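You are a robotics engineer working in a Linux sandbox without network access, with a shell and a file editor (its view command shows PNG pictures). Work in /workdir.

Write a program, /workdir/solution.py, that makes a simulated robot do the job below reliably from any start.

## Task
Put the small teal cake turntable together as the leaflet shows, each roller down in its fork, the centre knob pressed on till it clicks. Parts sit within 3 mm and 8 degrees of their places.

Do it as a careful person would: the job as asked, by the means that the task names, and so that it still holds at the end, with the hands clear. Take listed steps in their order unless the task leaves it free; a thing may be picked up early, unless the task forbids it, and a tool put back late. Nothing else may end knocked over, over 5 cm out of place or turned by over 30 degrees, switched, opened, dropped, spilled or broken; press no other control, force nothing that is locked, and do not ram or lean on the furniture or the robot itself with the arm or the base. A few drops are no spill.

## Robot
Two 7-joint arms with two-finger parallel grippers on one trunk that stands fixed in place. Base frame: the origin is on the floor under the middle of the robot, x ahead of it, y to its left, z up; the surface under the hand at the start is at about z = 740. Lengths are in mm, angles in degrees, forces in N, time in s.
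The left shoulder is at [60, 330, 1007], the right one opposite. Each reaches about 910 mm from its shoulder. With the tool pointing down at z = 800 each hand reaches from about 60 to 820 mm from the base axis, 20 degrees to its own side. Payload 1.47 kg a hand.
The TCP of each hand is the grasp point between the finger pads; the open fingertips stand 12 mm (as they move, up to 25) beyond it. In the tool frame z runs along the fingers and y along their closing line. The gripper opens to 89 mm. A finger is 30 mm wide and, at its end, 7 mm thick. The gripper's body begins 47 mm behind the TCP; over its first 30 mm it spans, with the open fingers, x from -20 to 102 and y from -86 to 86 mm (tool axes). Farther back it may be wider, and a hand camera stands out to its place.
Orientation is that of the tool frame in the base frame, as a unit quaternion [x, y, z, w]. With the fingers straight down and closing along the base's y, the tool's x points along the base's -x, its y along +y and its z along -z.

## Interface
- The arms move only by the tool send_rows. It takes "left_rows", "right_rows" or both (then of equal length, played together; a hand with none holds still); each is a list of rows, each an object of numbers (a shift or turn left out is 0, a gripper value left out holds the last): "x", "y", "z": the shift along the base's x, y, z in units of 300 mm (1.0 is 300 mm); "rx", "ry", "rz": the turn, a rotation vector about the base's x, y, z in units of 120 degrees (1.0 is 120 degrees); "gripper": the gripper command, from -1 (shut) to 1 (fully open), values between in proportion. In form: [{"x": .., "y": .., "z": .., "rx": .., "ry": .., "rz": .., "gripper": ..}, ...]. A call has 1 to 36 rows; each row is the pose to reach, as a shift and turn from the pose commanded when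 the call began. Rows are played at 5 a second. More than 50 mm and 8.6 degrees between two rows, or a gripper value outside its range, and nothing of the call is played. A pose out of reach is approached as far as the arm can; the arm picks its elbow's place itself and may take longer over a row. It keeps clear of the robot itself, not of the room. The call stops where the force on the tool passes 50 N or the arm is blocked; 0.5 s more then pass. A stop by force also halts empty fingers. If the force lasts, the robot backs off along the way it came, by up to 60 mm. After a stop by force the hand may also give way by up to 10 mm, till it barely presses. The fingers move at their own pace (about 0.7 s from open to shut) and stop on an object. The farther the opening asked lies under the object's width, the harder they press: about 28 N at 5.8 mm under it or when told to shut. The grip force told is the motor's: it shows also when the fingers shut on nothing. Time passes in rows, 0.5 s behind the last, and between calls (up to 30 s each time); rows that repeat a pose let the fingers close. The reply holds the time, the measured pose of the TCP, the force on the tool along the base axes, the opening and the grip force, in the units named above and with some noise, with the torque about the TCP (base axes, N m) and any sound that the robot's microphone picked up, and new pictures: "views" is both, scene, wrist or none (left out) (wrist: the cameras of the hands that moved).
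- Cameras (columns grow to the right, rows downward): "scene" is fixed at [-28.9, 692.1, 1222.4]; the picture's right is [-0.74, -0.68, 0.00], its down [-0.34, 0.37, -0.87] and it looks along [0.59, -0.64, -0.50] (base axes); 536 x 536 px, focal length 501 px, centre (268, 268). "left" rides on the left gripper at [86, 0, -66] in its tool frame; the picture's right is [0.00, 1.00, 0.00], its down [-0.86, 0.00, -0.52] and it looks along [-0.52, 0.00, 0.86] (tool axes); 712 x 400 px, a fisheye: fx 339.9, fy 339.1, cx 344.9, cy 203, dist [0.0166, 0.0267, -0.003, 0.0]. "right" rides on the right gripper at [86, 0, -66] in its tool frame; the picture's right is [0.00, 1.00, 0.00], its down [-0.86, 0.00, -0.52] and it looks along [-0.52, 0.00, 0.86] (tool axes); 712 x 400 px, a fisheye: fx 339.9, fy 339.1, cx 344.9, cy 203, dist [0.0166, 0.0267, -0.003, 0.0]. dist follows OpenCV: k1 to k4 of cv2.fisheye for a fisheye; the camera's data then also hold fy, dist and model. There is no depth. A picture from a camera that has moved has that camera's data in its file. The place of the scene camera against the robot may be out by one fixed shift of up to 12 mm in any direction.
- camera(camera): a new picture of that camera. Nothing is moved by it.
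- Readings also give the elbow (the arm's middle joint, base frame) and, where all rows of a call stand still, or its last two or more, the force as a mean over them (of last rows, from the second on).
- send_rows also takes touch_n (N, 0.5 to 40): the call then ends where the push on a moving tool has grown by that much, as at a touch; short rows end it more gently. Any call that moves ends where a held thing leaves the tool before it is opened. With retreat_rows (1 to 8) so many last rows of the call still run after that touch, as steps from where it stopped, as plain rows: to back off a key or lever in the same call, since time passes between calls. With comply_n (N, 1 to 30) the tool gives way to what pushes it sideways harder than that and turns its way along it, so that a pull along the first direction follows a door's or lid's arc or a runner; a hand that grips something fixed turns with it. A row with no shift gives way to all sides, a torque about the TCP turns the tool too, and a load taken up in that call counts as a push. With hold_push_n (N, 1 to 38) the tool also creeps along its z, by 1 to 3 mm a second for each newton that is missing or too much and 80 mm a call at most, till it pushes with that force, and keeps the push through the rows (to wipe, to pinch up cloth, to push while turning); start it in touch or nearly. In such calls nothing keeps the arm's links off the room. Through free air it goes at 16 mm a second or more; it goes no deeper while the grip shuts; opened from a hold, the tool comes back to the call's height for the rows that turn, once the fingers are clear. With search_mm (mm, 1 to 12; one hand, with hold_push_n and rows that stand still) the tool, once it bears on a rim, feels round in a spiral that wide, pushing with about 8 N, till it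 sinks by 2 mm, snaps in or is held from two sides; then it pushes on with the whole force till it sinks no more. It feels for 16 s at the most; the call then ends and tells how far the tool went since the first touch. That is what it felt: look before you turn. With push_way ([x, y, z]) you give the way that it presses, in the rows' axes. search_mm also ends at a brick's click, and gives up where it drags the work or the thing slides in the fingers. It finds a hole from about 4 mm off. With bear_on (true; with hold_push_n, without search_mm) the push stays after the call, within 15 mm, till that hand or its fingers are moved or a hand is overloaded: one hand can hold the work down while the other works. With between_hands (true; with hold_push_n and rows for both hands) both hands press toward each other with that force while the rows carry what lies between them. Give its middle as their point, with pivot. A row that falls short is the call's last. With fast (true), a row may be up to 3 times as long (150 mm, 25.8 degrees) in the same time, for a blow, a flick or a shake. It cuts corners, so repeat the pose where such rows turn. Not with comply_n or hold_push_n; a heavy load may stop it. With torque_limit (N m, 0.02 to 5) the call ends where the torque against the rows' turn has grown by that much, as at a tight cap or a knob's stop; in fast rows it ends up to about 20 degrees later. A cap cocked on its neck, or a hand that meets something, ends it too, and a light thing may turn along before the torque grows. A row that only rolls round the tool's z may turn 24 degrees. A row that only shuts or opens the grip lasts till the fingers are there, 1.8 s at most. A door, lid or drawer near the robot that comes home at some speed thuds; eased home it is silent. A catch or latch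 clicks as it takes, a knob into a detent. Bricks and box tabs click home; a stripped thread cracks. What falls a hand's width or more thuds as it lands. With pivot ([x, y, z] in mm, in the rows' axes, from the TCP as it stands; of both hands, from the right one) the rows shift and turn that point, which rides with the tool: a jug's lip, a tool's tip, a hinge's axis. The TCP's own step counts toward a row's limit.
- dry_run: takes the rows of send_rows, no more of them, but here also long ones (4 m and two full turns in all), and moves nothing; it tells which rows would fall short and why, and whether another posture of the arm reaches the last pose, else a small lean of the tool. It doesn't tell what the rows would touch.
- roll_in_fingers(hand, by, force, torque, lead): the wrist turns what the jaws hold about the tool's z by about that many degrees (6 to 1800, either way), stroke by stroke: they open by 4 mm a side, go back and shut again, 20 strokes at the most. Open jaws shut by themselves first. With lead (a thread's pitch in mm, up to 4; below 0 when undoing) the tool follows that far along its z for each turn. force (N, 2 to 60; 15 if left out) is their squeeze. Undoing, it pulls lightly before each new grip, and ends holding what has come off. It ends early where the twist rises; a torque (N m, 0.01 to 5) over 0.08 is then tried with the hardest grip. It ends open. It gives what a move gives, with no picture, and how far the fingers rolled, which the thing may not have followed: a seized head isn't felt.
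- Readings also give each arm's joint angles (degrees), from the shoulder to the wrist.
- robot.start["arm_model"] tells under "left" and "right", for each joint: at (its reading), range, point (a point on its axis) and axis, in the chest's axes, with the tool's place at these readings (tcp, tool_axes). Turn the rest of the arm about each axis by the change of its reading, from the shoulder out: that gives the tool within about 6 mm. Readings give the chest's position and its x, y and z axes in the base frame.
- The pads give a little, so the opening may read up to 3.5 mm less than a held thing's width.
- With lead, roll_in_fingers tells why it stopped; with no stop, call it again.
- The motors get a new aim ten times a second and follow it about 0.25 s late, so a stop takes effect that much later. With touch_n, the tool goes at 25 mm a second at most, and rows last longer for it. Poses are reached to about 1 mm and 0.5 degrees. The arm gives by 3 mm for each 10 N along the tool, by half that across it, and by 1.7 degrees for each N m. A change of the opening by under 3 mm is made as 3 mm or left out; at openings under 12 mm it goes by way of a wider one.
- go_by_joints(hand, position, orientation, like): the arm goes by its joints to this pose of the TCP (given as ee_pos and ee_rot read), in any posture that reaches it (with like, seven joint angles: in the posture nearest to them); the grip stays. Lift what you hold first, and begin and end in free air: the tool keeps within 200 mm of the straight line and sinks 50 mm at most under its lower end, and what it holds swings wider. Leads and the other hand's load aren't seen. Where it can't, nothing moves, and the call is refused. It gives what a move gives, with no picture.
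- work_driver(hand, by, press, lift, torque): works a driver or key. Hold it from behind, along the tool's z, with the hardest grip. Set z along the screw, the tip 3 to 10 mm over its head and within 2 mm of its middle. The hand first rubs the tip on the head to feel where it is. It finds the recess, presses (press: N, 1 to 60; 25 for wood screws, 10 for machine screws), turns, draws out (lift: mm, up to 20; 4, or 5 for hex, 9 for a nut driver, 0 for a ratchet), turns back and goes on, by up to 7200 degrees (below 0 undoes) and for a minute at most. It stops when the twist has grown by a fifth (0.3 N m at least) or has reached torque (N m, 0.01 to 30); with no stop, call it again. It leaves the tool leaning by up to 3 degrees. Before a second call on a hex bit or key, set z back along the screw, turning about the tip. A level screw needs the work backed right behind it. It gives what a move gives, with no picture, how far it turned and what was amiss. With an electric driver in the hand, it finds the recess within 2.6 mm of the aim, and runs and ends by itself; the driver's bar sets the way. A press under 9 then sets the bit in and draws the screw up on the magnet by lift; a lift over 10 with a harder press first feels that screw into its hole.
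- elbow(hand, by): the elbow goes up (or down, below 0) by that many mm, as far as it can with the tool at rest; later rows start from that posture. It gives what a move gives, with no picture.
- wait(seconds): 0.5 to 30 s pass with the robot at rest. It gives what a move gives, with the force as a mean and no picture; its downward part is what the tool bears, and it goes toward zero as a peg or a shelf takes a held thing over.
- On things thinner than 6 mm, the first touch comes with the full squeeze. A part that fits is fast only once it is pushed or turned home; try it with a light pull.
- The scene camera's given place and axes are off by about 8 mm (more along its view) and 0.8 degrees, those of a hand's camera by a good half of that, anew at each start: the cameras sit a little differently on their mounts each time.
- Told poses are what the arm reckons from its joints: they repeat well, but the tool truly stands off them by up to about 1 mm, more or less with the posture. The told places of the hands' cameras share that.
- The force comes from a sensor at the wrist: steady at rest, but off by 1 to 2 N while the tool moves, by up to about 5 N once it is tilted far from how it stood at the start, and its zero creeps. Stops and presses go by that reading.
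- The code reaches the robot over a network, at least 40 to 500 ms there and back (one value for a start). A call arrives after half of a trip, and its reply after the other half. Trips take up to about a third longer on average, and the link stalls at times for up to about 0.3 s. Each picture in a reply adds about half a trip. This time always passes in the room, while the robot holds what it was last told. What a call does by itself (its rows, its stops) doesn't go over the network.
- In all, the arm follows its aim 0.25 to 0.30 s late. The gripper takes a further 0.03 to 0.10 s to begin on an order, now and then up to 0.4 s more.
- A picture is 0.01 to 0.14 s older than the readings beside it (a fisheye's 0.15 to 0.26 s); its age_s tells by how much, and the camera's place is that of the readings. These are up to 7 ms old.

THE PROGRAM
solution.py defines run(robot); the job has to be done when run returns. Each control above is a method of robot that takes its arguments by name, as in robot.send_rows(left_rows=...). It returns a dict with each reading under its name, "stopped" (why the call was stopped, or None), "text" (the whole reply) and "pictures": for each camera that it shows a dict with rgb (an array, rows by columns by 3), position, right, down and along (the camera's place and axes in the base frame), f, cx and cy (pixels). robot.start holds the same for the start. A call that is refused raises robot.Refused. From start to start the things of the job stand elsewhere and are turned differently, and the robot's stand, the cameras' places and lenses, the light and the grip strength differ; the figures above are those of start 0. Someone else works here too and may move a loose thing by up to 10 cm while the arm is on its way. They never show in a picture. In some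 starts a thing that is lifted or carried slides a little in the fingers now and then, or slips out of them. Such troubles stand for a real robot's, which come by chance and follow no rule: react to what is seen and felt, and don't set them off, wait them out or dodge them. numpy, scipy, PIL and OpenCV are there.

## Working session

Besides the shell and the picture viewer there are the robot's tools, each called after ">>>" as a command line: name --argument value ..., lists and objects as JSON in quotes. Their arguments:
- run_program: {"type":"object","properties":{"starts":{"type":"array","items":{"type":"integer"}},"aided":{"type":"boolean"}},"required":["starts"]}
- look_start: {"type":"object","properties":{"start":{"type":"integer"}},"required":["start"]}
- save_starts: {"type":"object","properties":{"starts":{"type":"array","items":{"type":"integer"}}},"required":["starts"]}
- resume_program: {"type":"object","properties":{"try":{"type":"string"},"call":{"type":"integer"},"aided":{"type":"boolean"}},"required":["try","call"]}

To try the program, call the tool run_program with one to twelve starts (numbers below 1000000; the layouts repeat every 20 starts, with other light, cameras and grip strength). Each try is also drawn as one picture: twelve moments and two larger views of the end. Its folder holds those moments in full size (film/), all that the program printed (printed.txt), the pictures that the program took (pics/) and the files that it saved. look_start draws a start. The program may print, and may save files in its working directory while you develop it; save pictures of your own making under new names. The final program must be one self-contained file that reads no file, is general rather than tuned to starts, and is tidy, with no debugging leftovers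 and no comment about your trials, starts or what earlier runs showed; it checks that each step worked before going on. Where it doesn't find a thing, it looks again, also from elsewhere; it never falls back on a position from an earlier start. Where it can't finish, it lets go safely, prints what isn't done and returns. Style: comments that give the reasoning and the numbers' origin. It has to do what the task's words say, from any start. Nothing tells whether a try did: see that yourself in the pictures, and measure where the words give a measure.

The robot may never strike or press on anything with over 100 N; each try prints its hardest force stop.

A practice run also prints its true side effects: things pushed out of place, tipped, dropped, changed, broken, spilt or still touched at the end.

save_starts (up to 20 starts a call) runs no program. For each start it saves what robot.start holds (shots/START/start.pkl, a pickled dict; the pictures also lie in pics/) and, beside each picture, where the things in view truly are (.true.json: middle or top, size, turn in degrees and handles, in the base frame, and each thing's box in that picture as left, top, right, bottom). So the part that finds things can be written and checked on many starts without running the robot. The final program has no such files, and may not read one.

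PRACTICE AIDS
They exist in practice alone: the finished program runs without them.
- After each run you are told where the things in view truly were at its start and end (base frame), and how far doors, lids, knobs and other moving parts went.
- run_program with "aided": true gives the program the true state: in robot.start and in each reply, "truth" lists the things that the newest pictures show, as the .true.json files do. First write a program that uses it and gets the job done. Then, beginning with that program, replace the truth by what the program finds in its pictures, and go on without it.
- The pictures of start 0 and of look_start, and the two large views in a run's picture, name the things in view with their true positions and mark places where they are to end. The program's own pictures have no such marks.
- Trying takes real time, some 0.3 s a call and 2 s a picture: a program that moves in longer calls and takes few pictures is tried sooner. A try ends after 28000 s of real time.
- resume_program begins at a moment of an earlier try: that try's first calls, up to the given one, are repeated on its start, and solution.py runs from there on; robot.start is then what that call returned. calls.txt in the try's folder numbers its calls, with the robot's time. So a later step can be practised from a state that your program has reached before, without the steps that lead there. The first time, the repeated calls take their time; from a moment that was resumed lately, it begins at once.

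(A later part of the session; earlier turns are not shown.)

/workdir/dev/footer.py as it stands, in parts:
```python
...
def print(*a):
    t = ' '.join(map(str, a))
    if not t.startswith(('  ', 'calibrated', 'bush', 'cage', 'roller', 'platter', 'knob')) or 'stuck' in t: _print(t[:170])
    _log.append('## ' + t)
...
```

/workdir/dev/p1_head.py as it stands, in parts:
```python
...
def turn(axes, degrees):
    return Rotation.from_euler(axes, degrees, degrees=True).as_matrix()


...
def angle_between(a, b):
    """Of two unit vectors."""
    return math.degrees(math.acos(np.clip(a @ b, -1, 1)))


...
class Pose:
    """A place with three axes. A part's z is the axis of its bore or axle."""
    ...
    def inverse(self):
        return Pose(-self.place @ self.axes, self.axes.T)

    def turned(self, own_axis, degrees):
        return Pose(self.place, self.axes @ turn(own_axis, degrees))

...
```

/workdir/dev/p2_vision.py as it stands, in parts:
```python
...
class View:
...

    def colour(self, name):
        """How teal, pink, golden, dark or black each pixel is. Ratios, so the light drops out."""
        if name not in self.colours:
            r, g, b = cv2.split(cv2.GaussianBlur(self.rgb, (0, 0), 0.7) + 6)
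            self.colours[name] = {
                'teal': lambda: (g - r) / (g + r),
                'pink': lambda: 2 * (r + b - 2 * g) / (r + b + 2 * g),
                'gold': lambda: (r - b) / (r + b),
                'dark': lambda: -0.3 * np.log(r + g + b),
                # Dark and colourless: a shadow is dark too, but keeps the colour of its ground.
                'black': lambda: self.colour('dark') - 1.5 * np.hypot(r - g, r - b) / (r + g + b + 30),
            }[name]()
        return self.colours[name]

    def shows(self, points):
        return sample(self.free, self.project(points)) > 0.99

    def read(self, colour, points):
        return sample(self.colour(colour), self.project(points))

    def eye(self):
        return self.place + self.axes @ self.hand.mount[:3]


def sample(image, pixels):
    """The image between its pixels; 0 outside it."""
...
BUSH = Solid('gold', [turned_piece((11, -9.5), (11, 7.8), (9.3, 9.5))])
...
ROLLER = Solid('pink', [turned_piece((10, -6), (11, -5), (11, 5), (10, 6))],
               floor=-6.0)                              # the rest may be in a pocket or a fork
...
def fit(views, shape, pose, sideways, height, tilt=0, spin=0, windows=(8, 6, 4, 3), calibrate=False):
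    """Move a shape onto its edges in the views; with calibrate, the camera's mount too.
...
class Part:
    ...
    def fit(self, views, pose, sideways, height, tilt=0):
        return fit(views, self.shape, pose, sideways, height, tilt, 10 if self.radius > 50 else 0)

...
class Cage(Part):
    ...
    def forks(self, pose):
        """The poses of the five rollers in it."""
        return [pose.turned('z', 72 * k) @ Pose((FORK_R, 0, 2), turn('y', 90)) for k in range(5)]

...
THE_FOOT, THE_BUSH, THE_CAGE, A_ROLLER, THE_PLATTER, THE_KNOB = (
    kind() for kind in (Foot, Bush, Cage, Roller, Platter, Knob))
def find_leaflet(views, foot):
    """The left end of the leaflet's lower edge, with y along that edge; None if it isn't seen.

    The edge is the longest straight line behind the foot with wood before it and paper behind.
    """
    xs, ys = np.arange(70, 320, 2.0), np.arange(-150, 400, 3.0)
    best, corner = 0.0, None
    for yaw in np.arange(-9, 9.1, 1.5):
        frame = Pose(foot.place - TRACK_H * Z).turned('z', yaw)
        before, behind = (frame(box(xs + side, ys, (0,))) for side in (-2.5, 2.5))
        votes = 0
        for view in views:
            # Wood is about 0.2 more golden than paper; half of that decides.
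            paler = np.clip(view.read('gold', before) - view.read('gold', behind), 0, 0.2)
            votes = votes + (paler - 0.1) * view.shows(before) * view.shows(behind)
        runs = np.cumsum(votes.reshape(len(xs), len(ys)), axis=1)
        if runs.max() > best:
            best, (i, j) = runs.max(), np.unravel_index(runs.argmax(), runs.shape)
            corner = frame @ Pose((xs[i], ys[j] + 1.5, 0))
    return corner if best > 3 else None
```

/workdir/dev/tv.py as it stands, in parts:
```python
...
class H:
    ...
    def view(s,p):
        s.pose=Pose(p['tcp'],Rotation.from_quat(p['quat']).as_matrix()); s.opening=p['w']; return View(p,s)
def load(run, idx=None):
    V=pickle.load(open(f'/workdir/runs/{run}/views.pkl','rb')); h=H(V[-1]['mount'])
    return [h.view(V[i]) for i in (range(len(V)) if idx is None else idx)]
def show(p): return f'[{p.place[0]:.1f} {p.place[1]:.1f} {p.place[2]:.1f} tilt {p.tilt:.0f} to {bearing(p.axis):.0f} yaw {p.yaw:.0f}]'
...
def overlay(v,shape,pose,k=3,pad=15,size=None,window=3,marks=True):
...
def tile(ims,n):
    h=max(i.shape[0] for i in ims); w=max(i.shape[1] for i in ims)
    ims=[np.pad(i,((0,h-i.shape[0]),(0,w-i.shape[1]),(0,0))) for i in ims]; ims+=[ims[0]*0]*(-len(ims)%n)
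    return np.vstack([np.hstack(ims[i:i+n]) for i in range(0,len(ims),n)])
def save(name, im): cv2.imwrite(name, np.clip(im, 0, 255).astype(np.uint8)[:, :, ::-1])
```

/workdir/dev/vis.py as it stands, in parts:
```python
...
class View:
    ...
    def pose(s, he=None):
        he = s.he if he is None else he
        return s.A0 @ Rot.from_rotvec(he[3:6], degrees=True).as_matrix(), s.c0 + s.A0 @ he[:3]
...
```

```bash
cd /workdir; grep "^##" runs/020_start0/log.txt | head -150 | cut -c1-140
```

```text
## calibrated [ 2.62 -2.25  4.35 -0.3   0.36 -0.04] [503.5 128.2 760.5 tilt 0 to 0 yaw 0] 0.91
##   follow foot [-0.1 -0.  -0. ] 1.0
##   on seat? bush [ 0.   0.  39.7] 0 0.25
## bush  47
##   found bush [404.4 7.9 749.7 tilt 0 to 106 yaw -0]
##   grip 0 yaw 20 lean 0 [ 0.  -0.  18.5]
##   last look [0. 0. 0.] 0.0
## Trying again, as the bush is no longer there.
##   follow foot [0.2 0.2 0. ] 0.95
##   on seat? bush [-0.   0.  39.4] 0 0.27
## bush  67
##   found bush [385.8 -88.0 749.7 tilt 0 to 120 yaw -0]
##   grip 0 yaw 70 lean 0 [ 0.  -0.  18.5]
##   last look [ 0.6  1.2 -0. ] 0.95
##   gripped 21.6 [-0.3  0.1  0.5]
##   hold [-2.6 -0.5  3.9] 5.9 0.88
##   follow foot [-0.1  0.1  0. ] 0.84
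##   lowered [-0.2  0.2 31.1] [-0.3  0.4  0.3]
##   pressed -4.0 [ 0.3 -0.5 -3.8] False
##   follow foot [ 0.  -0.3 -0. ] 1.0
##   on seat? bush [ 0.2 -0.   2.1] 0 0.76
##   on seat? cage [ 0.6  0.8 11.3] 36 0.08
## cage  128
##   found cage [486.4 -99.6 749.2 tilt 0 to 177 yaw -1]
##   grip 0 yaw 19 lean 0 [ 0.   0.  22.2]
##   last look [-0.   0.1  0. ] 0.89
##   gripped 35.3 [-0.1 -0.1 -0.4]
##   hold [ 0.3 -0.1 -0.8] 0.1 0.91
##   follow foot [0.2 0.1 0. ] 0.71
##   lowered [-0.1 -0.3 -0.4] [-1.7  0.1  3. ]
##   follow foot [-0.  -0.1  0. ] 0.61
##   on seat? cage [-0.  -0.6 -0. ] 20 0.91
##   on seat? roller [-0.2 -0.  -9.6] 20 0.17
## roller  163
##   found roller [623.4 407.3 759.2 tilt 90 to -2 yaw -2]
##   grip 5 yaw 178 lean 0 [ 0.   0.  19.5]
##   last look [-0.4 -0.5  0. ] 1.0
##   gripped 22.0 [ 0.1 -0.7 -0.4]
##   hold [0.  0.2 0.1] 0.6 0.95
##   follow foot [-0.2  0.  -0. ] 0.59
##   lowered [-0.3 -0.1  2.6] [-0.2  0.1 -0.1]
##   follow foot [0.3 0.1 0. ] 0.6
##   on seat? cage [-0.2 -0.6 -0.1] 20 0.9
##   on seat? roller [-0.2  0.2  0.3] 20 0.6
##   on seat? roller [ 0.1 -0.1 -4.3] -268 0.26
## roller  201
##   found roller [622.6 298.5 759.2 tilt 90 to -1 yaw -1]
##   grip 7 yaw 179 lean 0 [ 0.   0.  19.5]
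##   last look [-0.2  0.2  0. ] 0.98
##   gripped 22.0 [-0.2 -0.4  0.7]
##   hold [ 0.2 -0.7  0.3] 0.9 0.95
##   follow foot [-0.1 -0.1  0. ] 0.58
##   lowered [-0.3 -0.   3. ] [-0.3 -0.3  0.1]
##   follow foot [ 0.1 -0.1  0. ] 0.61
##   on seat? cage [-0.1 -0.9 -0.1] 20 0.85
##   on seat? roller [-0.2  0.2  0.3] 20 0.57
##   on seat? roller [-0.6  0.4 -1.1] -268 0.67
##   on seat? roller [0.1 0.1 9.2] -195 0.14
## roller  239
##   found roller [623.2 352.8 759.2 tilt 90 to -2 yaw -2]
##   grip 8 yaw 178 lean 0 [ 0.   0.  19.5]
##   last look [ 0.1 -0.5  0. ] 1.0
##   gripped 22.0 [-0.3 -0.2  0.1]
##   hold [-0.7 -0.2 -0.9] 0.5 0.9
##   follow foot [-0.   0.1  0. ] 0.6
##   lowered [-0.  0.  3.] [-0.4 -0.2  0.1]
##   follow foot [-0.2 -0.  -0. ] 0.61
##   on seat? cage [ 0.3 -0.7 -0.6] 20 0.76
##   on seat? roller [-0.2  0.2 -0.4] 20 0.6
##   on seat? roller [-0.6  0.4 -1.2] -268 0.6
##   on seat? roller [ 0.3 -0.5  0.9] -194 0.69
##   on seat? roller [0.1 0.2 5.5] -124 0.06
## roller  278
##   found roller [680.6 325.1 759.2 tilt 90 to -2 yaw -2]
##   grip 9 yaw -2 lean 0 [ 0.   0.  19.5]
##   last look [0.1 0.2 0. ] 0.98
##   gripped 22.0 [0.3 0.9 0.2]
##   hold [-0.6 -0.3 -0.7] 0.6 0.85
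##   follow foot [0.1 0.2 0. ] 0.58
##   lowered [ 0.3 -0.5  2.9] [0.2 0.1 0. ]
##   follow foot [ 0.  -0.2 -0. ] 0.61
##   on seat? cage [ 0.4 -0.3 -0.6] 21 0.72
##   on seat? roller [-0.1  0.1 -0.5] 21 0.57
##   on seat? roller [-0.5  0.4 -0.8] -267 0.73
##   on seat? roller [ 0.4 -0.4  0.7] -195 0.75
##   on seat? roller [-0.3  0.3  2.8] -124 0.64
## roller stuck 317
##   follow foot [ 0.  -0.1  0. ] 0.59
##   on seat? cage [ 0.5 -0.4 -0.6] 22 0.71
##   on seat? roller [-0.2  0.3 -0.2] 22 0.55
##   on seat? roller [-0.6  0.5 -1.7] -267 0.42
## roller  340
##   found roller [680.8 379.1 759.2 tilt 90 to -2 yaw -2]
##   grip 12 yaw -2 lean 0 [ 0.   0.  19.5]
##   last look [0.4 0.1 0. ] 1.0
##   gripped 22.0 [ 0.1  0.5 -0.1]
##   hold [-0.2 -0.5 -0.2] 0.7 0.7
##   follow foot [ 0.   0.1 -0. ] 0.58
## Trying again, as the arm fell short.
## Trying again, as the arm fell short.
##   follow foot [-0.2  0.1 -0. ] 0.61
##   on seat? cage [ 0.2 -0.7 -0.5] 22 0.74
##   on seat? roller [-0.1  0.4 -0.6] 22 0.43
## roller  391
##   found roller [542.6 -64.2 751.2 tilt 90 to -19 yaw -19]
##   grip 1 yaw -19 lean 0 [ 0.   0.  19.5]
##   last look [0. 0. 0.] 1.0
##   gripped 21.6 [0.1 0.  0.3]
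##   hold [-0.2  0.  -0.1] 0.9 0.95
##   follow foot [ 0.1 -0.   0. ] 0.62
## Trying again, as the arm fell short.
## Trying again, as the arm fell short.
##   follow foot [0.3 0.1 0. ] 0.54
##   on seat? cage [ 0.1 -0.5 -0.1] 22 0.74
##   on seat? roller [ 0.4 -0.2  1.3] 21 0.65
##   on seat? roller [-0.3 -0.1 -0.1] -266 0.57
##   on seat? roller [-0.7 -0.3 -0.9] -195 0.84
##   on seat? roller [ 0.5 -0.   3.6] -123 0.73
## roller stuck 431
##   follow foot [-0.3 -0.  -0. ] 0.53
##   on seat? cage [ 0.  -0.5 -0.3] 22 0.74
##   on seat? roller [ 0.4 -0.2  1.2] 21 0.72
##   on seat? roller [-0.3 -0.1 -0.3] -266 0.62
##   on seat? roller [-0.7 -0.4 -1. ] -195 0.84
##   on seat? roller [0.4 0.1 3.8] -122 0.78
## roller stuck 447
##   follow foot [0.2 0.3 0. ] 0.55
##   on seat? cage [-0.  -0.5 -0.2] 22 0.73
##   on seat? roller [ 0.4 -0.2  1.3] 21 0.68
##   on seat? roller [-0.2 -0.1 -0.3] -266 0.53
##   on seat? roller [-0.6 -0.3 -1. ] -194 0.71
##   on seat? roller [0.4 0.  3.8] -122 0.75
## roller stuck 463
##   follow foot [-0.1 -0.5  0. ] 0.54
##   on seat? cage [-0.1 -0.5 -0.3] 22 0.72
##   on seat? roller [ 0.5 -0.2  1.2] 21 0.75
##   on seat? roller [-0.4 -0.1 -0.4] -266 0.57
##   on seat? roller [-0.6 -0.3 -1.2] -195 0.77
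##   on seat? roller [0.4 0.1 3.7] -122 0.75
## roller stuck 478
##   follow foot [ 0.2  0.2 -0. ] 0.55
##   on seat? cage [-0.1 -0.5 -0.3] 22 0.73
##   on seat? roller [ 0.4 -0.2  0.9] 21 0.66
##   on seat? roller [-0.4 -0.1 -0.4] -266 0.59
##   on seat? roller [-0.7 -0.3 -1.2] -195 0.81
##   on seat? roller [0.4 0.1 3.6] -122 0.69
## roller stuck 494
##   follow foot [ 0. -0. -0.] 0.55
##   on seat? cage [-0.1 -0.4 -0.4] 22 0.72
##   on seat? roller [ 0.4 -0.2  1.1] 21 0.69
```

View /workdir/runs/020_start0/film.png

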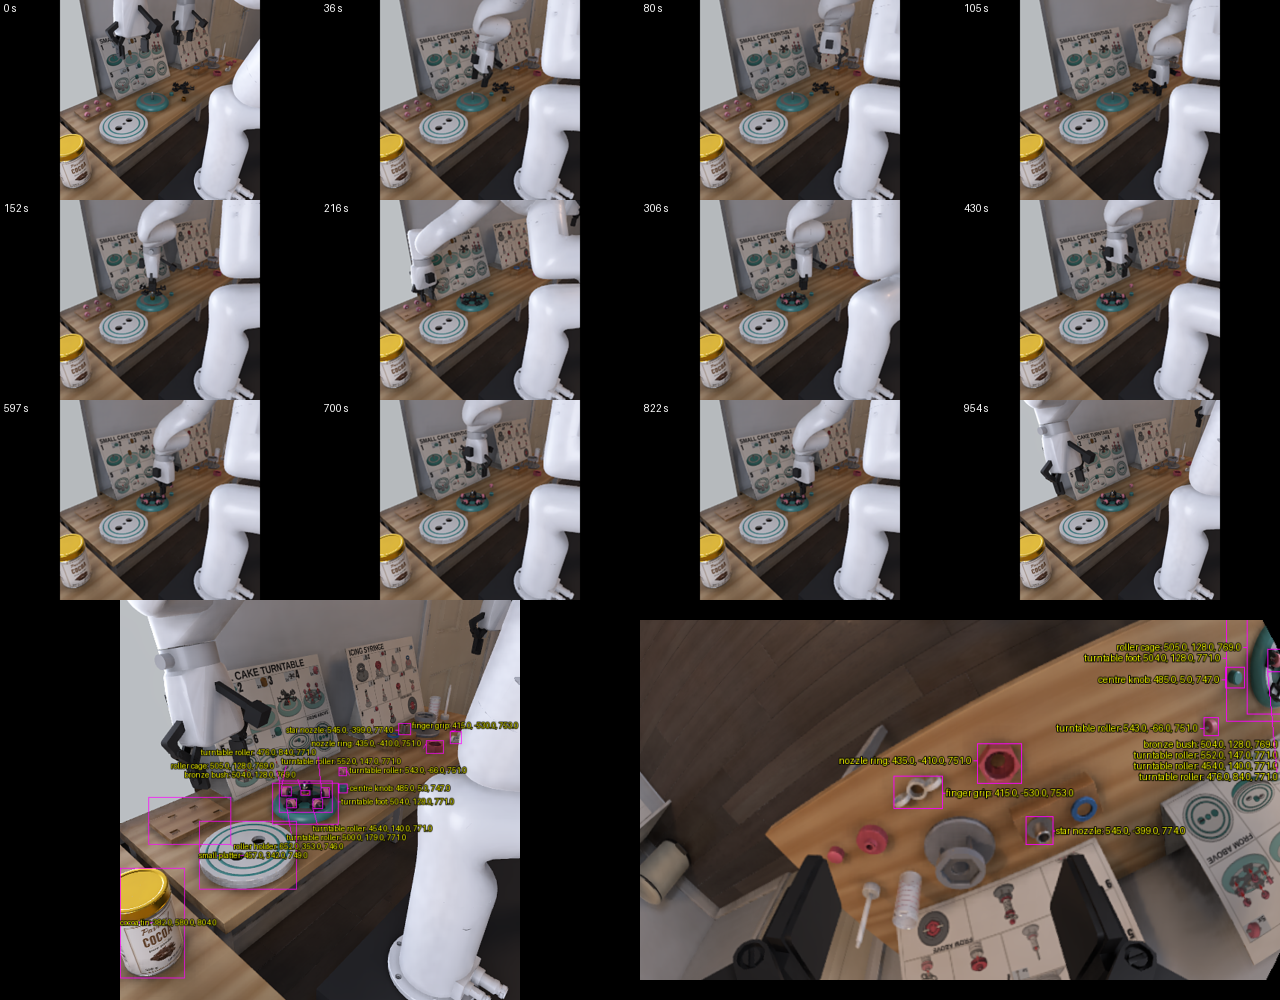

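```bash
cd /workdir; grep -n "fell short" runs/020_start0/log.txt | head -2; awk '/## roller  340/,/## roller  391/' runs/020_start0/log.txt | cut -c1-260 | head -50; awk '/## bush  67/,/## cage  128/' runs/020_start0/log.txt | cut -c1-260; tail -2 runs/020_start0/log.txt; grep -B8 "roller stuck" runs/020_start0/log.txt | grep view | head -3
```

```text
276:## Trying again, as the arm fell short.
278:## Trying again, as the arm fell short.
## roller  340
344.5 l n16  at [655.8 370.6 845. ] yaw 20 lean 12 f [ 0.1 -0.6  0.1] w 88.7 j [22, 28, -27, 108, 14, 37, -172] 
    view 50
348.7 l n10  at [671.4 353.9 845.9] yaw 70 lean 12 f [0.2 0.2 0.1] w 88.7 j [33, 39, -40, 95, 16, 50, -119] 
    view 51
##   found roller [680.8 379.1 759.2 tilt 90 to -2 yaw -2]
##   grip 12 yaw -2 lean 0 [ 0.   0.  19.5]
355.1 l n13  at [680.6 378.9 807.1] yaw -2 lean -0 f [-0.3 -0.2  0.3] w 31.7 j [-25, 43, 27, 87, -22, 56, -174] 
    view 52
##   last look [0.4 0.1 0. ] 1.0
357.4 l n1  at [681.  378.9 800.2] yaw -2 lean 0 f [-0.2  0.1  0.7] w 31.7 j [-25, 44, 27, 87, -22, 54, -174] 
359.3 l n6 {'touch_n': 6} at [681.4 379.6 778.5] yaw -2 lean 0 f [ 0.  -0.1  0.5] w 31.7 j [-25, 46, 26, 87, -23, 52, -174] 
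360.9 l n1  at [681.3 379.7 778.5] yaw -2 lean 0 f [-0.1 -0.1  0.4] w 22.0 j [-25, 46, 26, 87, -23, 52, -174] 
##   gripped 22.0 [ 0.1  0.5 -0.1]
362.1 l n2  at [681.4 379.4 794.9] yaw -2 lean 0 f [ 0.  -0.1  0.1] w 22.0 j [-25, 44, 27, 87, -23, 54, -174] 
366.0 l n16  at [500.5 179.6 837.1] yaw 94 lean -0 f [0.  0.  0.1] w 21.6 j [-3, 11, 22, 128, -6, 42, -63] 
    view 53
##   hold [-0.2 -0.5 -0.2] 0.7 0.7
##   follow foot [ 0.   0.1 -0. ] 0.58
368.3 l n1  at [504.4 179.8 810.2] yaw 94 lean -0 f [1.  1.6 9.7] w 21.6 j [-2, 15, 21, 128, -8, 38, -61] 
## Trying again, as the arm fell short.
369.4 l n2  at [501.  179.6 817.1] yaw 94 lean -0 f [ 0.1  0.1 -0.3] w 21.6 j [-2, 13, 22, 129, -7, 39, -62] 
## Trying again, as the arm fell short.
370.5 l n2  at [500.6 179.8 823.1] yaw 94 lean -0 f [0.1 0.3 0.2] w 21.6 j [-3, 13, 22, 128, -7, 40, -62] 
374.8 l n18  at [543.3 -66.  782.5] yaw -20 lean 0 f [ 0.2 -0.2  0.6] w 21.6 j [12, 49, 36, 86, -32, 56, -142] 
376.5 l n5 {'touch_n': 4} at [542.3 -64.8 768.9] yaw -20 lean -0 f [-0.3  0.1  2. ] w 21.6 j [13, 50, 35, 86, -33, 54, -142] 
377.6 l n1  at [542.2 -64.8 768.8] yaw -20 lean -0 f [ 0.1 -0.4  0.4] w 30.4 j [13, 50, 35, 86, -33, 54, -142] 
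379.3 l n5  at [542.1 -64.6 844.3] yaw -20 lean -0 f [0.2 0.2 0.2] w 30.4 j [11, 43, 39, 85, -29, 62, -144] 
384.1 l n20  at [370.1 299.9 969.5] yaw -20 lean -0 f [0.2 0.3 0.6] w 30.4 j [43, -38, -32, 145, -20, 70, -175] 
385.6 l n0 {'hand': 'left', 'position': [420.0, 400.0, 970.0], 'orientation': [-0.13002950065171942, 0.9876721143508956, -0.011376107230962204, -0.0864101132863835], 'like': [43, -18, -50, 126, -13, 76, -165]} at [420.2 400.2 969.7] yaw 15 lean -10 f [-0.2 -0.
389.7 l n15  at [476.2 127.6 897.8] yaw -0 lean -0 f [0.2 0.1 0.4] w 88.7 j [57, 4, -31, 124, 3, 52, -156] 
    view 54
##   follow foot [-0.2  0.1 -0. ] 0.61
##   on seat? cage [ 0.2 -0.7 -0.5] 22 0.74
##   on seat? roller [-0.1  0.4 -0.6] 22 0.43
## roller  391
## bush  67
70.1 l n10  at [401.    0.6 838.8] yaw 65 lean 0 f [ 0.  -0.3  0. ] w 88.4 j [62, 12, -18, 126, 5, 43, -75] 
    view 15
74.2 l n10  at [407.8   0.8 838.9] yaw 115 lean -0 f [-0.2 -0.4  0.4] w 88.4 j [65, 13, -22, 125, 7, 44, -27] 
    view 16
79.8 l n8  at [450.  -83.7 905.8] yaw 115 lean -0 f [0.3 0.  0.2] w 88.4 j [66, 24, -22, 98, 10, 60, -25] 
    view 17
83.9 l n10  at [405.1 -84.  905.2] yaw 65 lean 0 f [ 0.3 -0.2  0.5] w 88.4 j [62, 17, -13, 106, 4, 57, -68] 
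    view 18
89.1 l n6  at [382.3 -94.6 839.2] yaw 65 lean 0 f [ 0.2 -0.4  0.1] w 88.4 j [66, 21, -14, 112, 7, 47, -67] 
    view 19
93.2 l n10  at [389.3 -95.2 838.6] yaw 115 lean -0 f [-0.3 -0.2  0. ] w 88.4 j [71, 23, -20, 111, 10, 48, -20] 
    view 20
##   found bush [385.8 -88.0 749.7 tilt 0 to 120 yaw -0]
##   grip 0 yaw 70 lean 0 [ 0.  -0.  18.5]
99.5 l n10  at [386.1 -88.1 796.1] yaw 70 lean 0 f [-0.2 -0.3  0.5] w 32.0 j [64, 25, -13, 114, 8, 41, -64] 
    view 21
##   last look [ 0.6  1.2 -0. ] 0.95
101.8 l n1  at [386.  -86.7 790.2] yaw 70 lean 0 f [ 0.  -0.1  0. ] w 32.0 j [64, 26, -13, 114, 8, 40, -64] 
103.7 l n6 {'touch_n': 6} at [386.1 -86.7 768.3] yaw 70 lean -0 f [-0.2 -0.1  0. ] w 32.0 j [63, 29, -11, 115, 10, 38, -65] 
105.5 l n1  at [386.  -86.7 768.6] yaw 70 lean -0 f [ 0.  -0.1  0.1] w 21.6 j [63, 29, -11, 115, 9, 38, -65] 
##   gripped 21.6 [-0.3  0.1  0.5]
106.5 l n2  at [386.7 -86.5 797.1] yaw 70 lean -0 f [ 0.3  0.  -0.3] w 21.6 j [65, 25, -14, 114, 9, 41, -65] 
109.9 l n13  at [503.5 127.7 840.5] yaw 100 lean 0 f [ 0.  -0.1  0.1] w 21.6 j [52, 15, -29, 123, 10, 44, -63] 
    view 22
##   hold [-2.6 -0.5  3.9] 5.9 0.88
##   follow foot [-0.1  0.1  0. ] 0.84
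112.2 l n1  at [503.6 128.6 831.7] yaw 100 lean -0 f [ 0.3  0.2 -0.1] w 21.6 j [52, 16, -28, 123, 11, 44, -64] 
114.7 l n22 {'touch_n': 6} at [503.4 128.5 820. ] yaw 100 lean -0 f [-0.3  0.4  0.3] w 21.6 j [51, 18, -27, 123, 12, 42, -65] stopped in row 9 (left hand): the force on the tool changed by as much as was asked; the commanded pose now lies on the row's line, as
##   lowered [-0.2  0.2 31.1] [-0.3  0.4  0.3]
117.7 l n12 {'hold_push_n': 25.0, 'push_way': [0, 0, -1]} at [504.  128.  784.9] yaw 100 lean -0 f [-12.4   6.   24.7] w 21.2 j [49, 22, -25, 124, 15, 37, -67] 
118.8 l n2  at [503.9 127.9 785. ] yaw 100 lean 0 f [-5.6  3.1  9.6] w 21.2 j [49, 22, -25, 124, 15, 37, -67] 
119.7 l n1  at [503.9 127.9 785. ] yaw 100 lean 0 f [-3.7  2.1  5.2] w 21.2 j [49, 22, -25, 124, 15, 37, -67] 
120.6 l n1  at [503.9 127.8 785.1] yaw 100 lean -0 f [-0.6  0.   0. ] w 21.2 j [49, 22, -25, 124, 15, 37, -67] 
##   pressed -4.0 [ 0.3 -0.5 -3.8] False
121.7 l n1  at [503.9 127.8 785.1] yaw 100 lean -0 f [-0.2 -0.2  0.3] w 31.7 j [49, 22, -25, 124, 15, 37, -67] 
123.2 l n4  at [503.3 128.3 844.7] yaw 100 lean -0 f [ 0.  -0.1  0.3] w 31.7 j [50, 14, -27, 123, 9, 45, -62] 
126.7 l n12  at [479.3 115.5 897.5] yaw 30 lean 0 f [-0.4  0.   0.1] w 88.7 j [45, 5, -18, 123, 2, 52, -124] 
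    view 23
##   follow foot [ 0.  -0.3 -0. ] 1.0
##   on seat? bush [ 0.2 -0.   2.1] 0 0.76
##   on seat? cage [ 0.6  0.8 11.3] 36 0.08
## cage  128
954.2 l n17  at [419.  400.  968.2] yaw 15 lean -10 f [-0.2 -0.6  0.6] w 88.7 j [47, -20, -53, 127, -14, 76, -162] 
## cpu 41
    view 48
    view 59
    view 60
```

```bash
cd /workdir/dev; cat > t10.py <<'EOF'
from tv import *
V=load('020_start0',[48,49,54,59])
ims=[]
cage=Pose((504.3,127.8,769.3)).turned('z',21.5)
for v in V:
    for f in THE_CAGE.forks(cage)[:4]:
        ims.append(overlay(v,ROLLER,f,k=5,size=(300,280),window=4))
save('a.png',tile(ims,4))
EOF
python3 t10.py
```

```text
(no output)
```

View /workdir/dev/a.png

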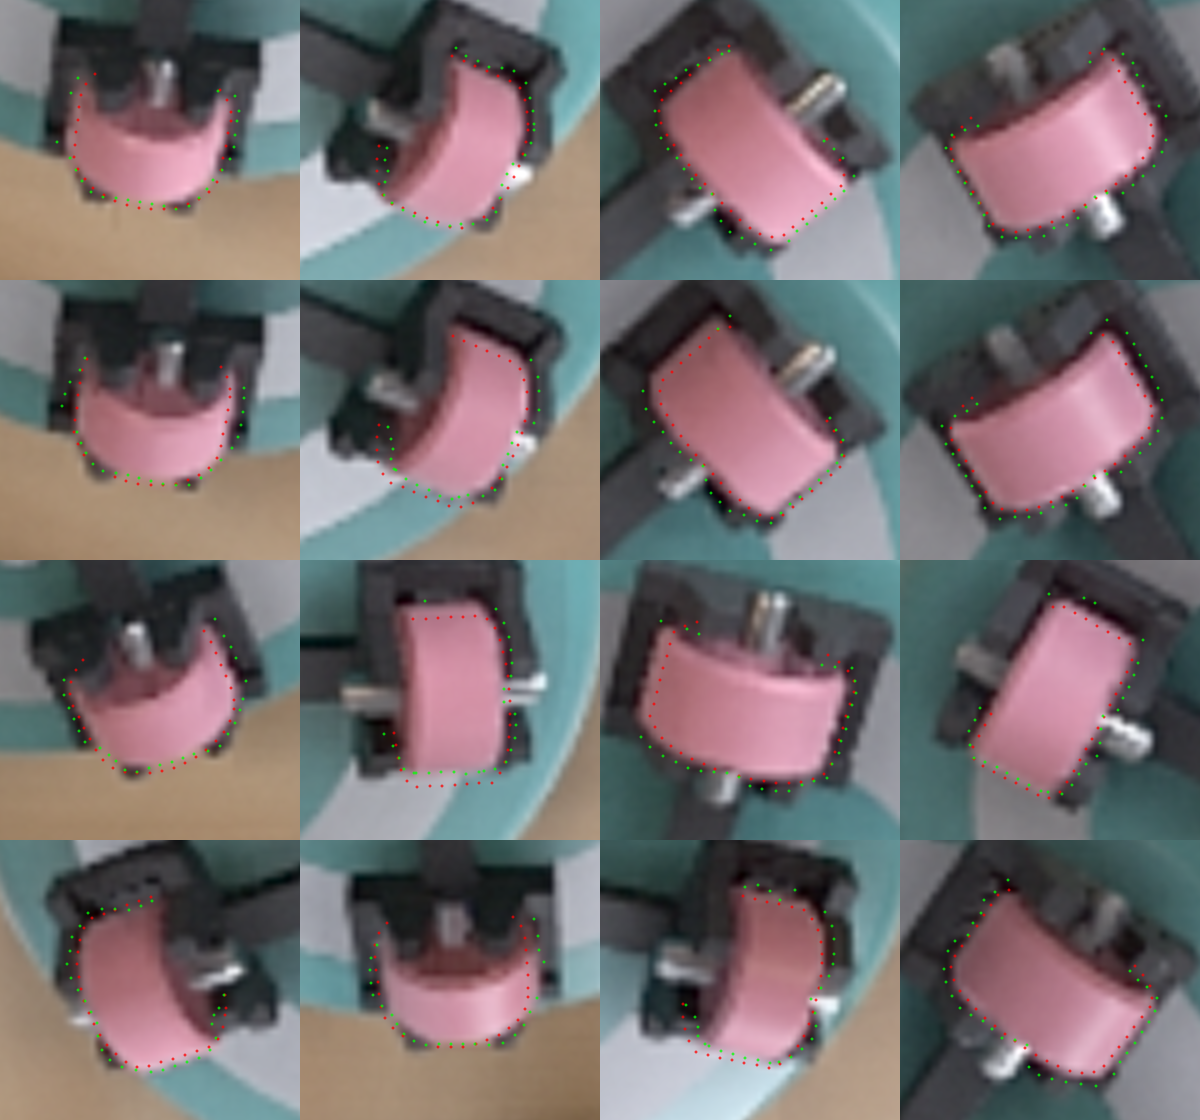

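```bash
cd /workdir/dev; sed -i "s|'pink': lambda: 2 \* (r + b - 2 \* g) / (r + b + 2 \* g),|# A pure ratio would spread the pink into the black of the forks.\n                'pink': lambda: 3.3 * (r + b - 2 * g) / (r + b + 2 * g + 400),|" p2_vision.py; cat > t10.py <<'EOF'
from tv import *
V=load('020_start0',[48,49,54,59])
ims=[]
cage=Pose((504.3,127.8,769.3)).turned('z',21.5)
for vs in [[v] for v in V]+list(map(list,itertools.combinations(V,2))):
    c,s=THE_CAGE.fit(vs,cage,1,1); print(show(c),round(s,2),end=' ')
    for f in THE_CAGE.forks(c):
        p,s=A_ROLLER.fit(vs,f,1 if len(vs)>1 else .5,3,3); print((p.place-f.place).round(1),round(s,2),end=' ')
    print()
for v in V[:3]:
    for f in THE_CAGE.forks(cage)[:4]:
        ims.append(overlay(v,ROLLER,f,k=5,size=(300,280),window=4))
v,=load('020_start0',[23]); b=Pose((503.6,128.2,770))
ims.append(overlay(v,BUSH,b,k=5,size=(300,280),window=4))
for i in (19,20,21):
    v,=load('020_start0',[i]); ims.append(overlay(v,BUSH,Pose((386,-87.5,749.7)),k=4,size=(300,280),window=4))
save('a.png',tile(ims,4))
EOF
python3 t10.py
```

```text
[504.2 127.8 769.0 tilt 0 to 0 yaw 21] 0.72 [-0.1  0.  -0.3] 0.67 [-0.2  0.1 -0.3] 0.9 [ 0.2 -0.2  1. ] 1.0 [-0.1  0.2  1.5] 0.97 [-0.  -0.1 -1.4] 0.19 
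[504.2 127.6 769.0 tilt 0 to 0 yaw 22] 0.71 [-0.2  0.3 -0.2] 0.69 [-0.4  0.3 -1. ] 0.77 [ 0.3 -0.4  0.2] 1.0 [-0.2  0.6  0.5] 0.78 [-0.  -0.  -1.4] 0.16 
[503.7 127.5 769.1 tilt 0 to 0 yaw 22] 0.74 [-0.1  0.4 -0.4] 0.67 [-0.3  0.4 -1.4] 1.0 [ 0.1 -0.4  1.9] 0.78 [ 0.1  0.4 -1. ] 1.0 [-0.  -0.  -0.2] 0.13 
[504.0 127.6 769.5 tilt 0 to 0 yaw 22] 0.74 [ 0.1 -0.   0.9] 0.9 [-0.3 -0.  -0.4] 0.67 [-0.4 -0.2 -0.6] 0.87 [0.3 0.2 2.3] 0.94 [0.  0.  0.6] 0.0 
[504.3 127.7 768.9 tilt 0 to 0 yaw 21] 0.69 [-0.5  0.3 -0.2] 0.69 [-0.5  0.4 -0.6] 0.55 [ 0.3 -0.2  0.8] 0.53 [-0.5  0.6  1.5] 0.94 [ 0.1 -2.8 -0. ] 0.29 
[503.9 127.6 769.2 tilt 0 to 0 yaw 21] 0.69 [-0.1  0.4 -0.8] 0.7 [-0.3  0.6 -1.4] 0.63 [-0.2 -0.8  3.2] 0.68 [-0.2  0.6  0.5] 0.94 [-0.1 -0.1 -1. ] 0.1 
[504.0 127.7 769.4 tilt 0 to 0 yaw 21] 0.69 [-0.1  0.2  0.6] 0.53 [-0.6 -0.6  0.6] 0.67 [ 0.3 -0.2  0.9] 0.38 [0.3 0.7 0.1] 0.92 [-0.6  1.1  1.9] 0.03 
[504.0 127.5 769.0 tilt 0 to 0 yaw 22] 0.69 [-0.5  0.6 -0.3] 0.73 [-0.9  0.4 -0.6] 0.83 [ 0.4 -0.6  0.5] 0.92 [-0.5  0.9  0.3] 0.86 [-0.1 -0.1 -0.9] 0.13 
[504.0 127.5 769.5 tilt 0 to 0 yaw 22] 0.71 [ 0.   0.7 -0.3] 0.72 [-0.8  0.3 -0.8] 0.72 [ 0.1 -1.   1. ] 0.87 [-0.1  0.8  0.5] 0.81 [-0.6  1.1  1.7] 0.03 
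[503.9 127.6 769.2 tilt 0 to 0 yaw 22] 0.73 [ 0.2  0.8 -0.4] 0.73 [-0.8  0.2 -0.7] 0.69 [ 0.1 -0.9  0.7] 0.84 [-0.3  0.8 -0.3] 0.8 [-1.1  0.9  1. ] 0.0 
```

View /workdir/dev/a.png

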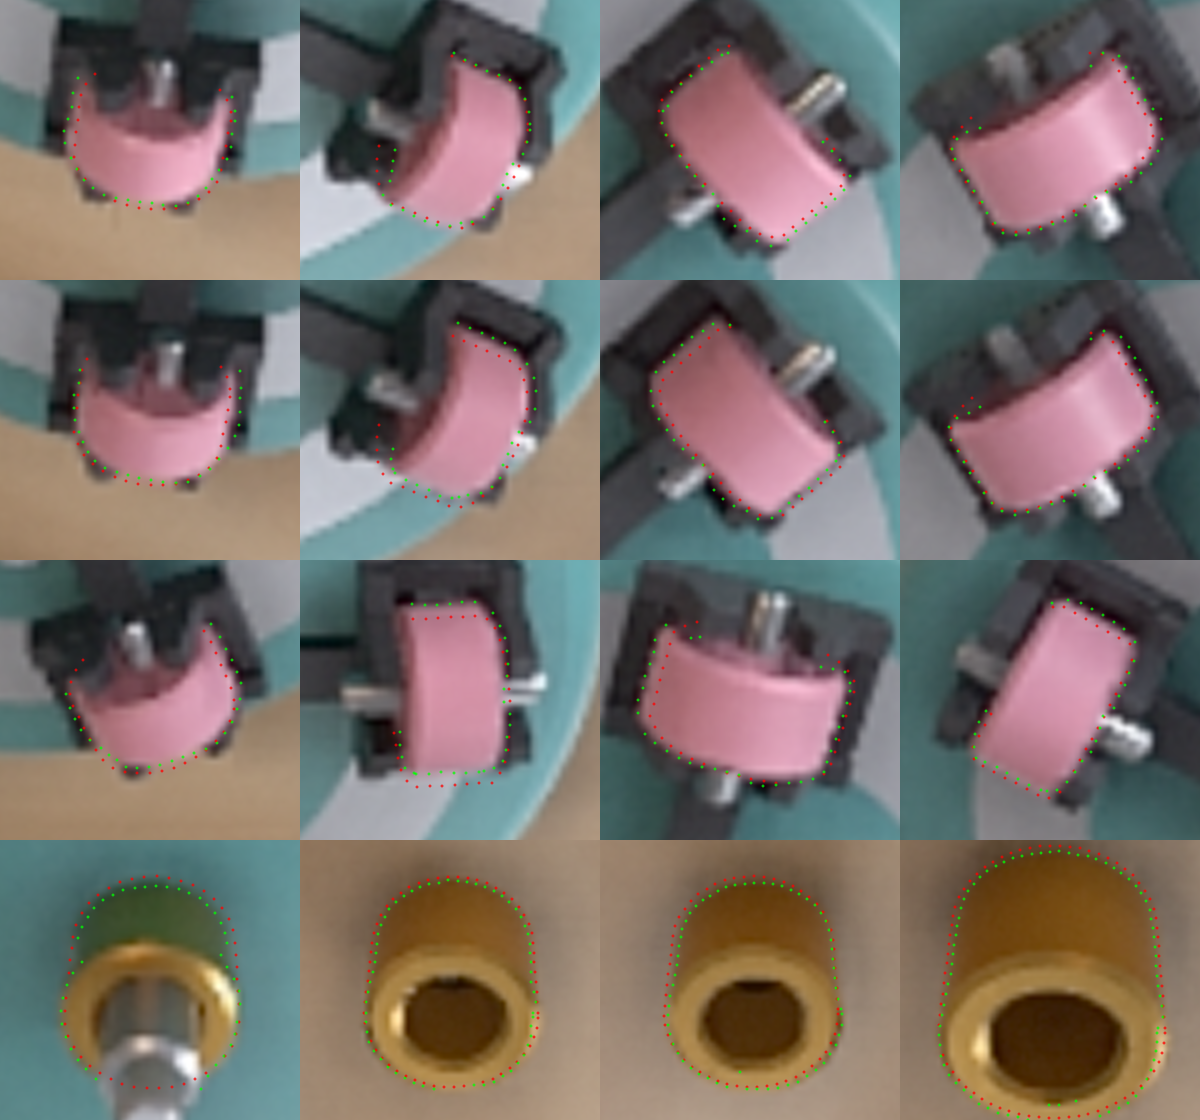

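```bash
cd /workdir/dev; cat > t10.py <<'EOF'
from tv import *
import pickle
raw=pickle.load(open('/workdir/runs/020_start0/views.pkl','rb'))
ims=[]
def held(i,part,H):
    v,=load('020_start0',[i]); tool=v.hand.pose
    e=tool@H
    p,s=part.fit([v],e,1.5,1.5,5)
    print(tool.inverse()(p.place)-H.place,angle_between(p.axis,e.axis),s)
    ims.append(overlay(v,part.shape,e,k=4,size=(560,480),window=8))
    ims.append(overlay(v,part.shape,p,k=4,size=(560,480),window=3))
held(22,THE_BUSH,Pose((0,0,18.2),turn('y',180)))
held(53,A_ROLLER,Pose((0,0,19.5),turn('y',90)))
save('a.png',tile(ims,2))
EOF
python3 t10.py
```

```text
[-2.47 -0.42  4.33] 6.719069075446608 0.8048780487804879
[-0.24 -0.58 -0.29] 0.5255905498086534 0.6
```

View /workdir/dev/a.png

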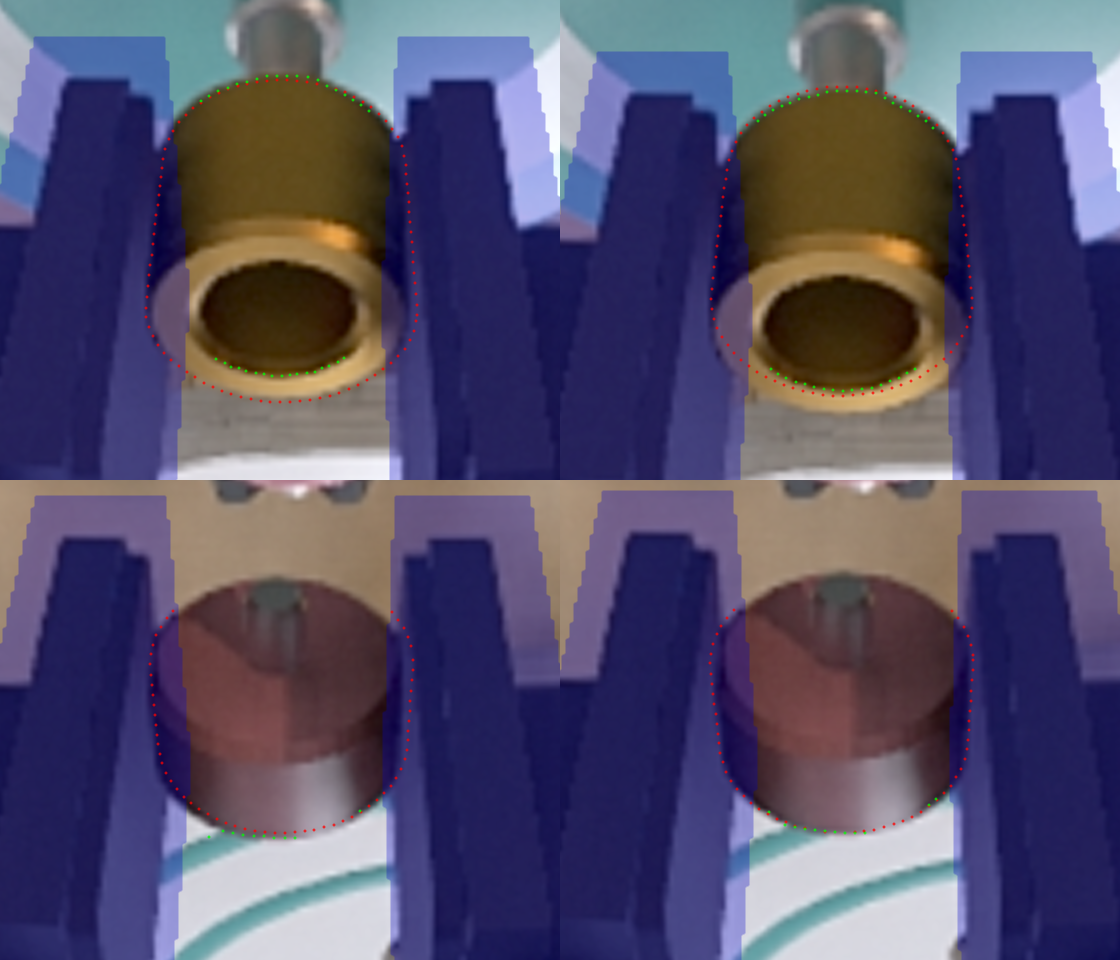

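```bash
cd /workdir/dev; python3 - <<'EOF'
s=open('p2_vision.py').read()
a=s.index('    def colour(self, name):'); b=s.index('    def shows(self, points):')
s=s[:a]+'''    def colour(self, name):
        """How much of a colour each pixel has. Mostly as ratios, so that the light drops out."""
        if name not in self.colours:
            r, g, b = cv2.split(cv2.GaussianBlur(self.rgb, (0, 0), 0.7) + 6)
            self.colours[name] = {
                'teal': lambda: (g - r) / (g + r),
                # A pure ratio would spread the pink into the black of the forks.
                'pink': lambda: 3.3 * (r + b - 2 * g) / (r + b + 2 * g + 400),
                'wood': lambda: (r - b) / (r + b),
                'gold': lambda: self._yellower_than_wood((r + g) / 2, b),
                'dark': lambda: -0.3 * np.log(r + g + b),
                # Dark and colourless: a shadow is dark too, but keeps the colour of its ground.
                'black': lambda: self.colour('dark') - 1.5 * np.hypot(r - g, r - b) / (r + g + b + 30),
            }[name]()
        return self.colours[name]

    def _yellower_than_wood(self, yellow, blue):
        """Bronze lacks blue by the same amount on its bright top and its dark side."""
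        wood = (self.colour('wood') > 0.12) & (yellow > np.percentile(yellow, 30))
        if not wood.any():
            return np.zeros_like(yellow)
        lack = np.median((blue / yellow)[wood]) * yellow - blue
        return np.maximum(1.5 * lack / np.median(yellow[wood]), -0.2)

'''+s[b:]
s=s.replace("view.read('gold', before) - view.read('gold', behind)","view.read('wood', before) - view.read('wood', behind)").replace("# Wood is about 0.2 more golden than paper; half of that decides.","# Wood and paper differ by about 0.2 in this colour; half of that decides.")
open('p2_vision.py','w').write(s)
EOF
cat > t10.py <<'EOF'
from tv import *
ims=[]
for i,p in ((23,(503.6,128.2,770)),(19,(386,-87.5,749.7)),(20,(386,-87.5,749.7)),(21,(386,-87.5,749.7)),(22,None)):
    v,=load('020_start0',[i]); p=Pose(p) if p else v.hand.pose@Pose((0,0,18.2),turn('y',180))
    q,s=THE_BUSH.fit([v],p,*((2,.1) if i!=23 else (.4,3))); print(i,show(q),s)
    ims.append(overlay(v,BUSH,p,k=3,size=(260,280),window=4))
    v.rgb=np.repeat(np.clip(v.colour('gold')*400+100,0,255)[...,None],3,2); ims.append(overlay(v,BUSH,p,k=3,size=(260,280),marks=False))
print(show(THE_BUSH.fit(load('020_start0',[19,20]),Pose((386,-87.5,749.7)),5,5)[0]))
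save('a.png',tile(ims[::2]+ims[1::2],5))
EOF
python3 t10.py; python3 t8.py 0 1 2 3 4 5 6 7 8 9 10 11 12 13 14 15 16 17 18 19 | sed 's/foot z.*| //; s/ *([0-9.]*s)//g'
```

```text
23 [503.8 128.1 771.5 tilt 0 to 0 yaw 0] 0.6078431372549019
19 [386.1 -87.0 749.7 tilt 0 to 0 yaw 0] 1.0
20 [385.3 -87.0 749.7 tilt 0 to 0 yaw 0] 1.0
21 [386.2 -86.8 749.7 tilt 0 to 0 yaw 0] 1.0
22 [503.7 127.4 822.4 tilt 0 to -130 yaw -260] 0.975609756097561
[385.7 -87.8 751.1 tilt 0 to 0 yaw 0]
0 bush 1 311; cage 1; roller 3 1 1 2 5; platter 1; knob 1 179; 
1 bush 3 210; cage 2; roller 2 4 3; platter 1; knob 2; 
2 bush 3 394; cage 2; roller 3 4 5 4; platter 1; knob 2 258; 
3 bush 2 278; cage 3; roller 2 4 7 2 4; platter 1; knob 2 135; 
4 bush 2 219 324; cage 2; roller 4 2 1; platter 1; knob 1; 
5 bush 453 433; cage 2; roller 3 1 2 3; platter 1; knob 1 269; 
6 bush 2 404 131 340; cage 1; roller 2 2 5 4 4; platter 1; knob 1; 
7 bush 3 443 390; cage 2; roller 2 1 2 2 2; platter 1; knob 2; 
8 bush 324 383; cage 2; roller 1 2 2 5; platter 1; knob 1; 
9 bush 282 342; cage 1; roller 1 2 1 1 2; platter 1; knob 2 61 191 101; 
10 bush 2; cage 2; roller 6 6 1 2; platter 1; knob 2; 
11 bush 3; cage 2; roller 2 4 5 1 4; platter 1; knob 2; 
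12 bush 1 199; cage 1; roller 2 1 5 1 4; platter 1; knob 1; 
13 bush 1 353 416; cage 2; roller 1 1 2 1 2; platter 1; knob 2 307; 
14 bush 144; cage 1; roller 4 3 2 2; platter 1; knob 2; 
15 bush 1; cage 2; roller 4 5 4 5 6; platter 1; knob 1; 
16 bush 2 305 220; cage 4; roller 3 3 3; platter 1; knob 1 252; 
17 bush 2 538; cage 1; roller 2 1 2 8; platter 1; knob 2 318 167; 
18 bush 3 335; cage 0; roller 3 2 4 7 6; platter 1; knob 3 58; 
19 bush; cage 1; roller 2 2 3 2 3; platter 2; knob 2 309; 
```

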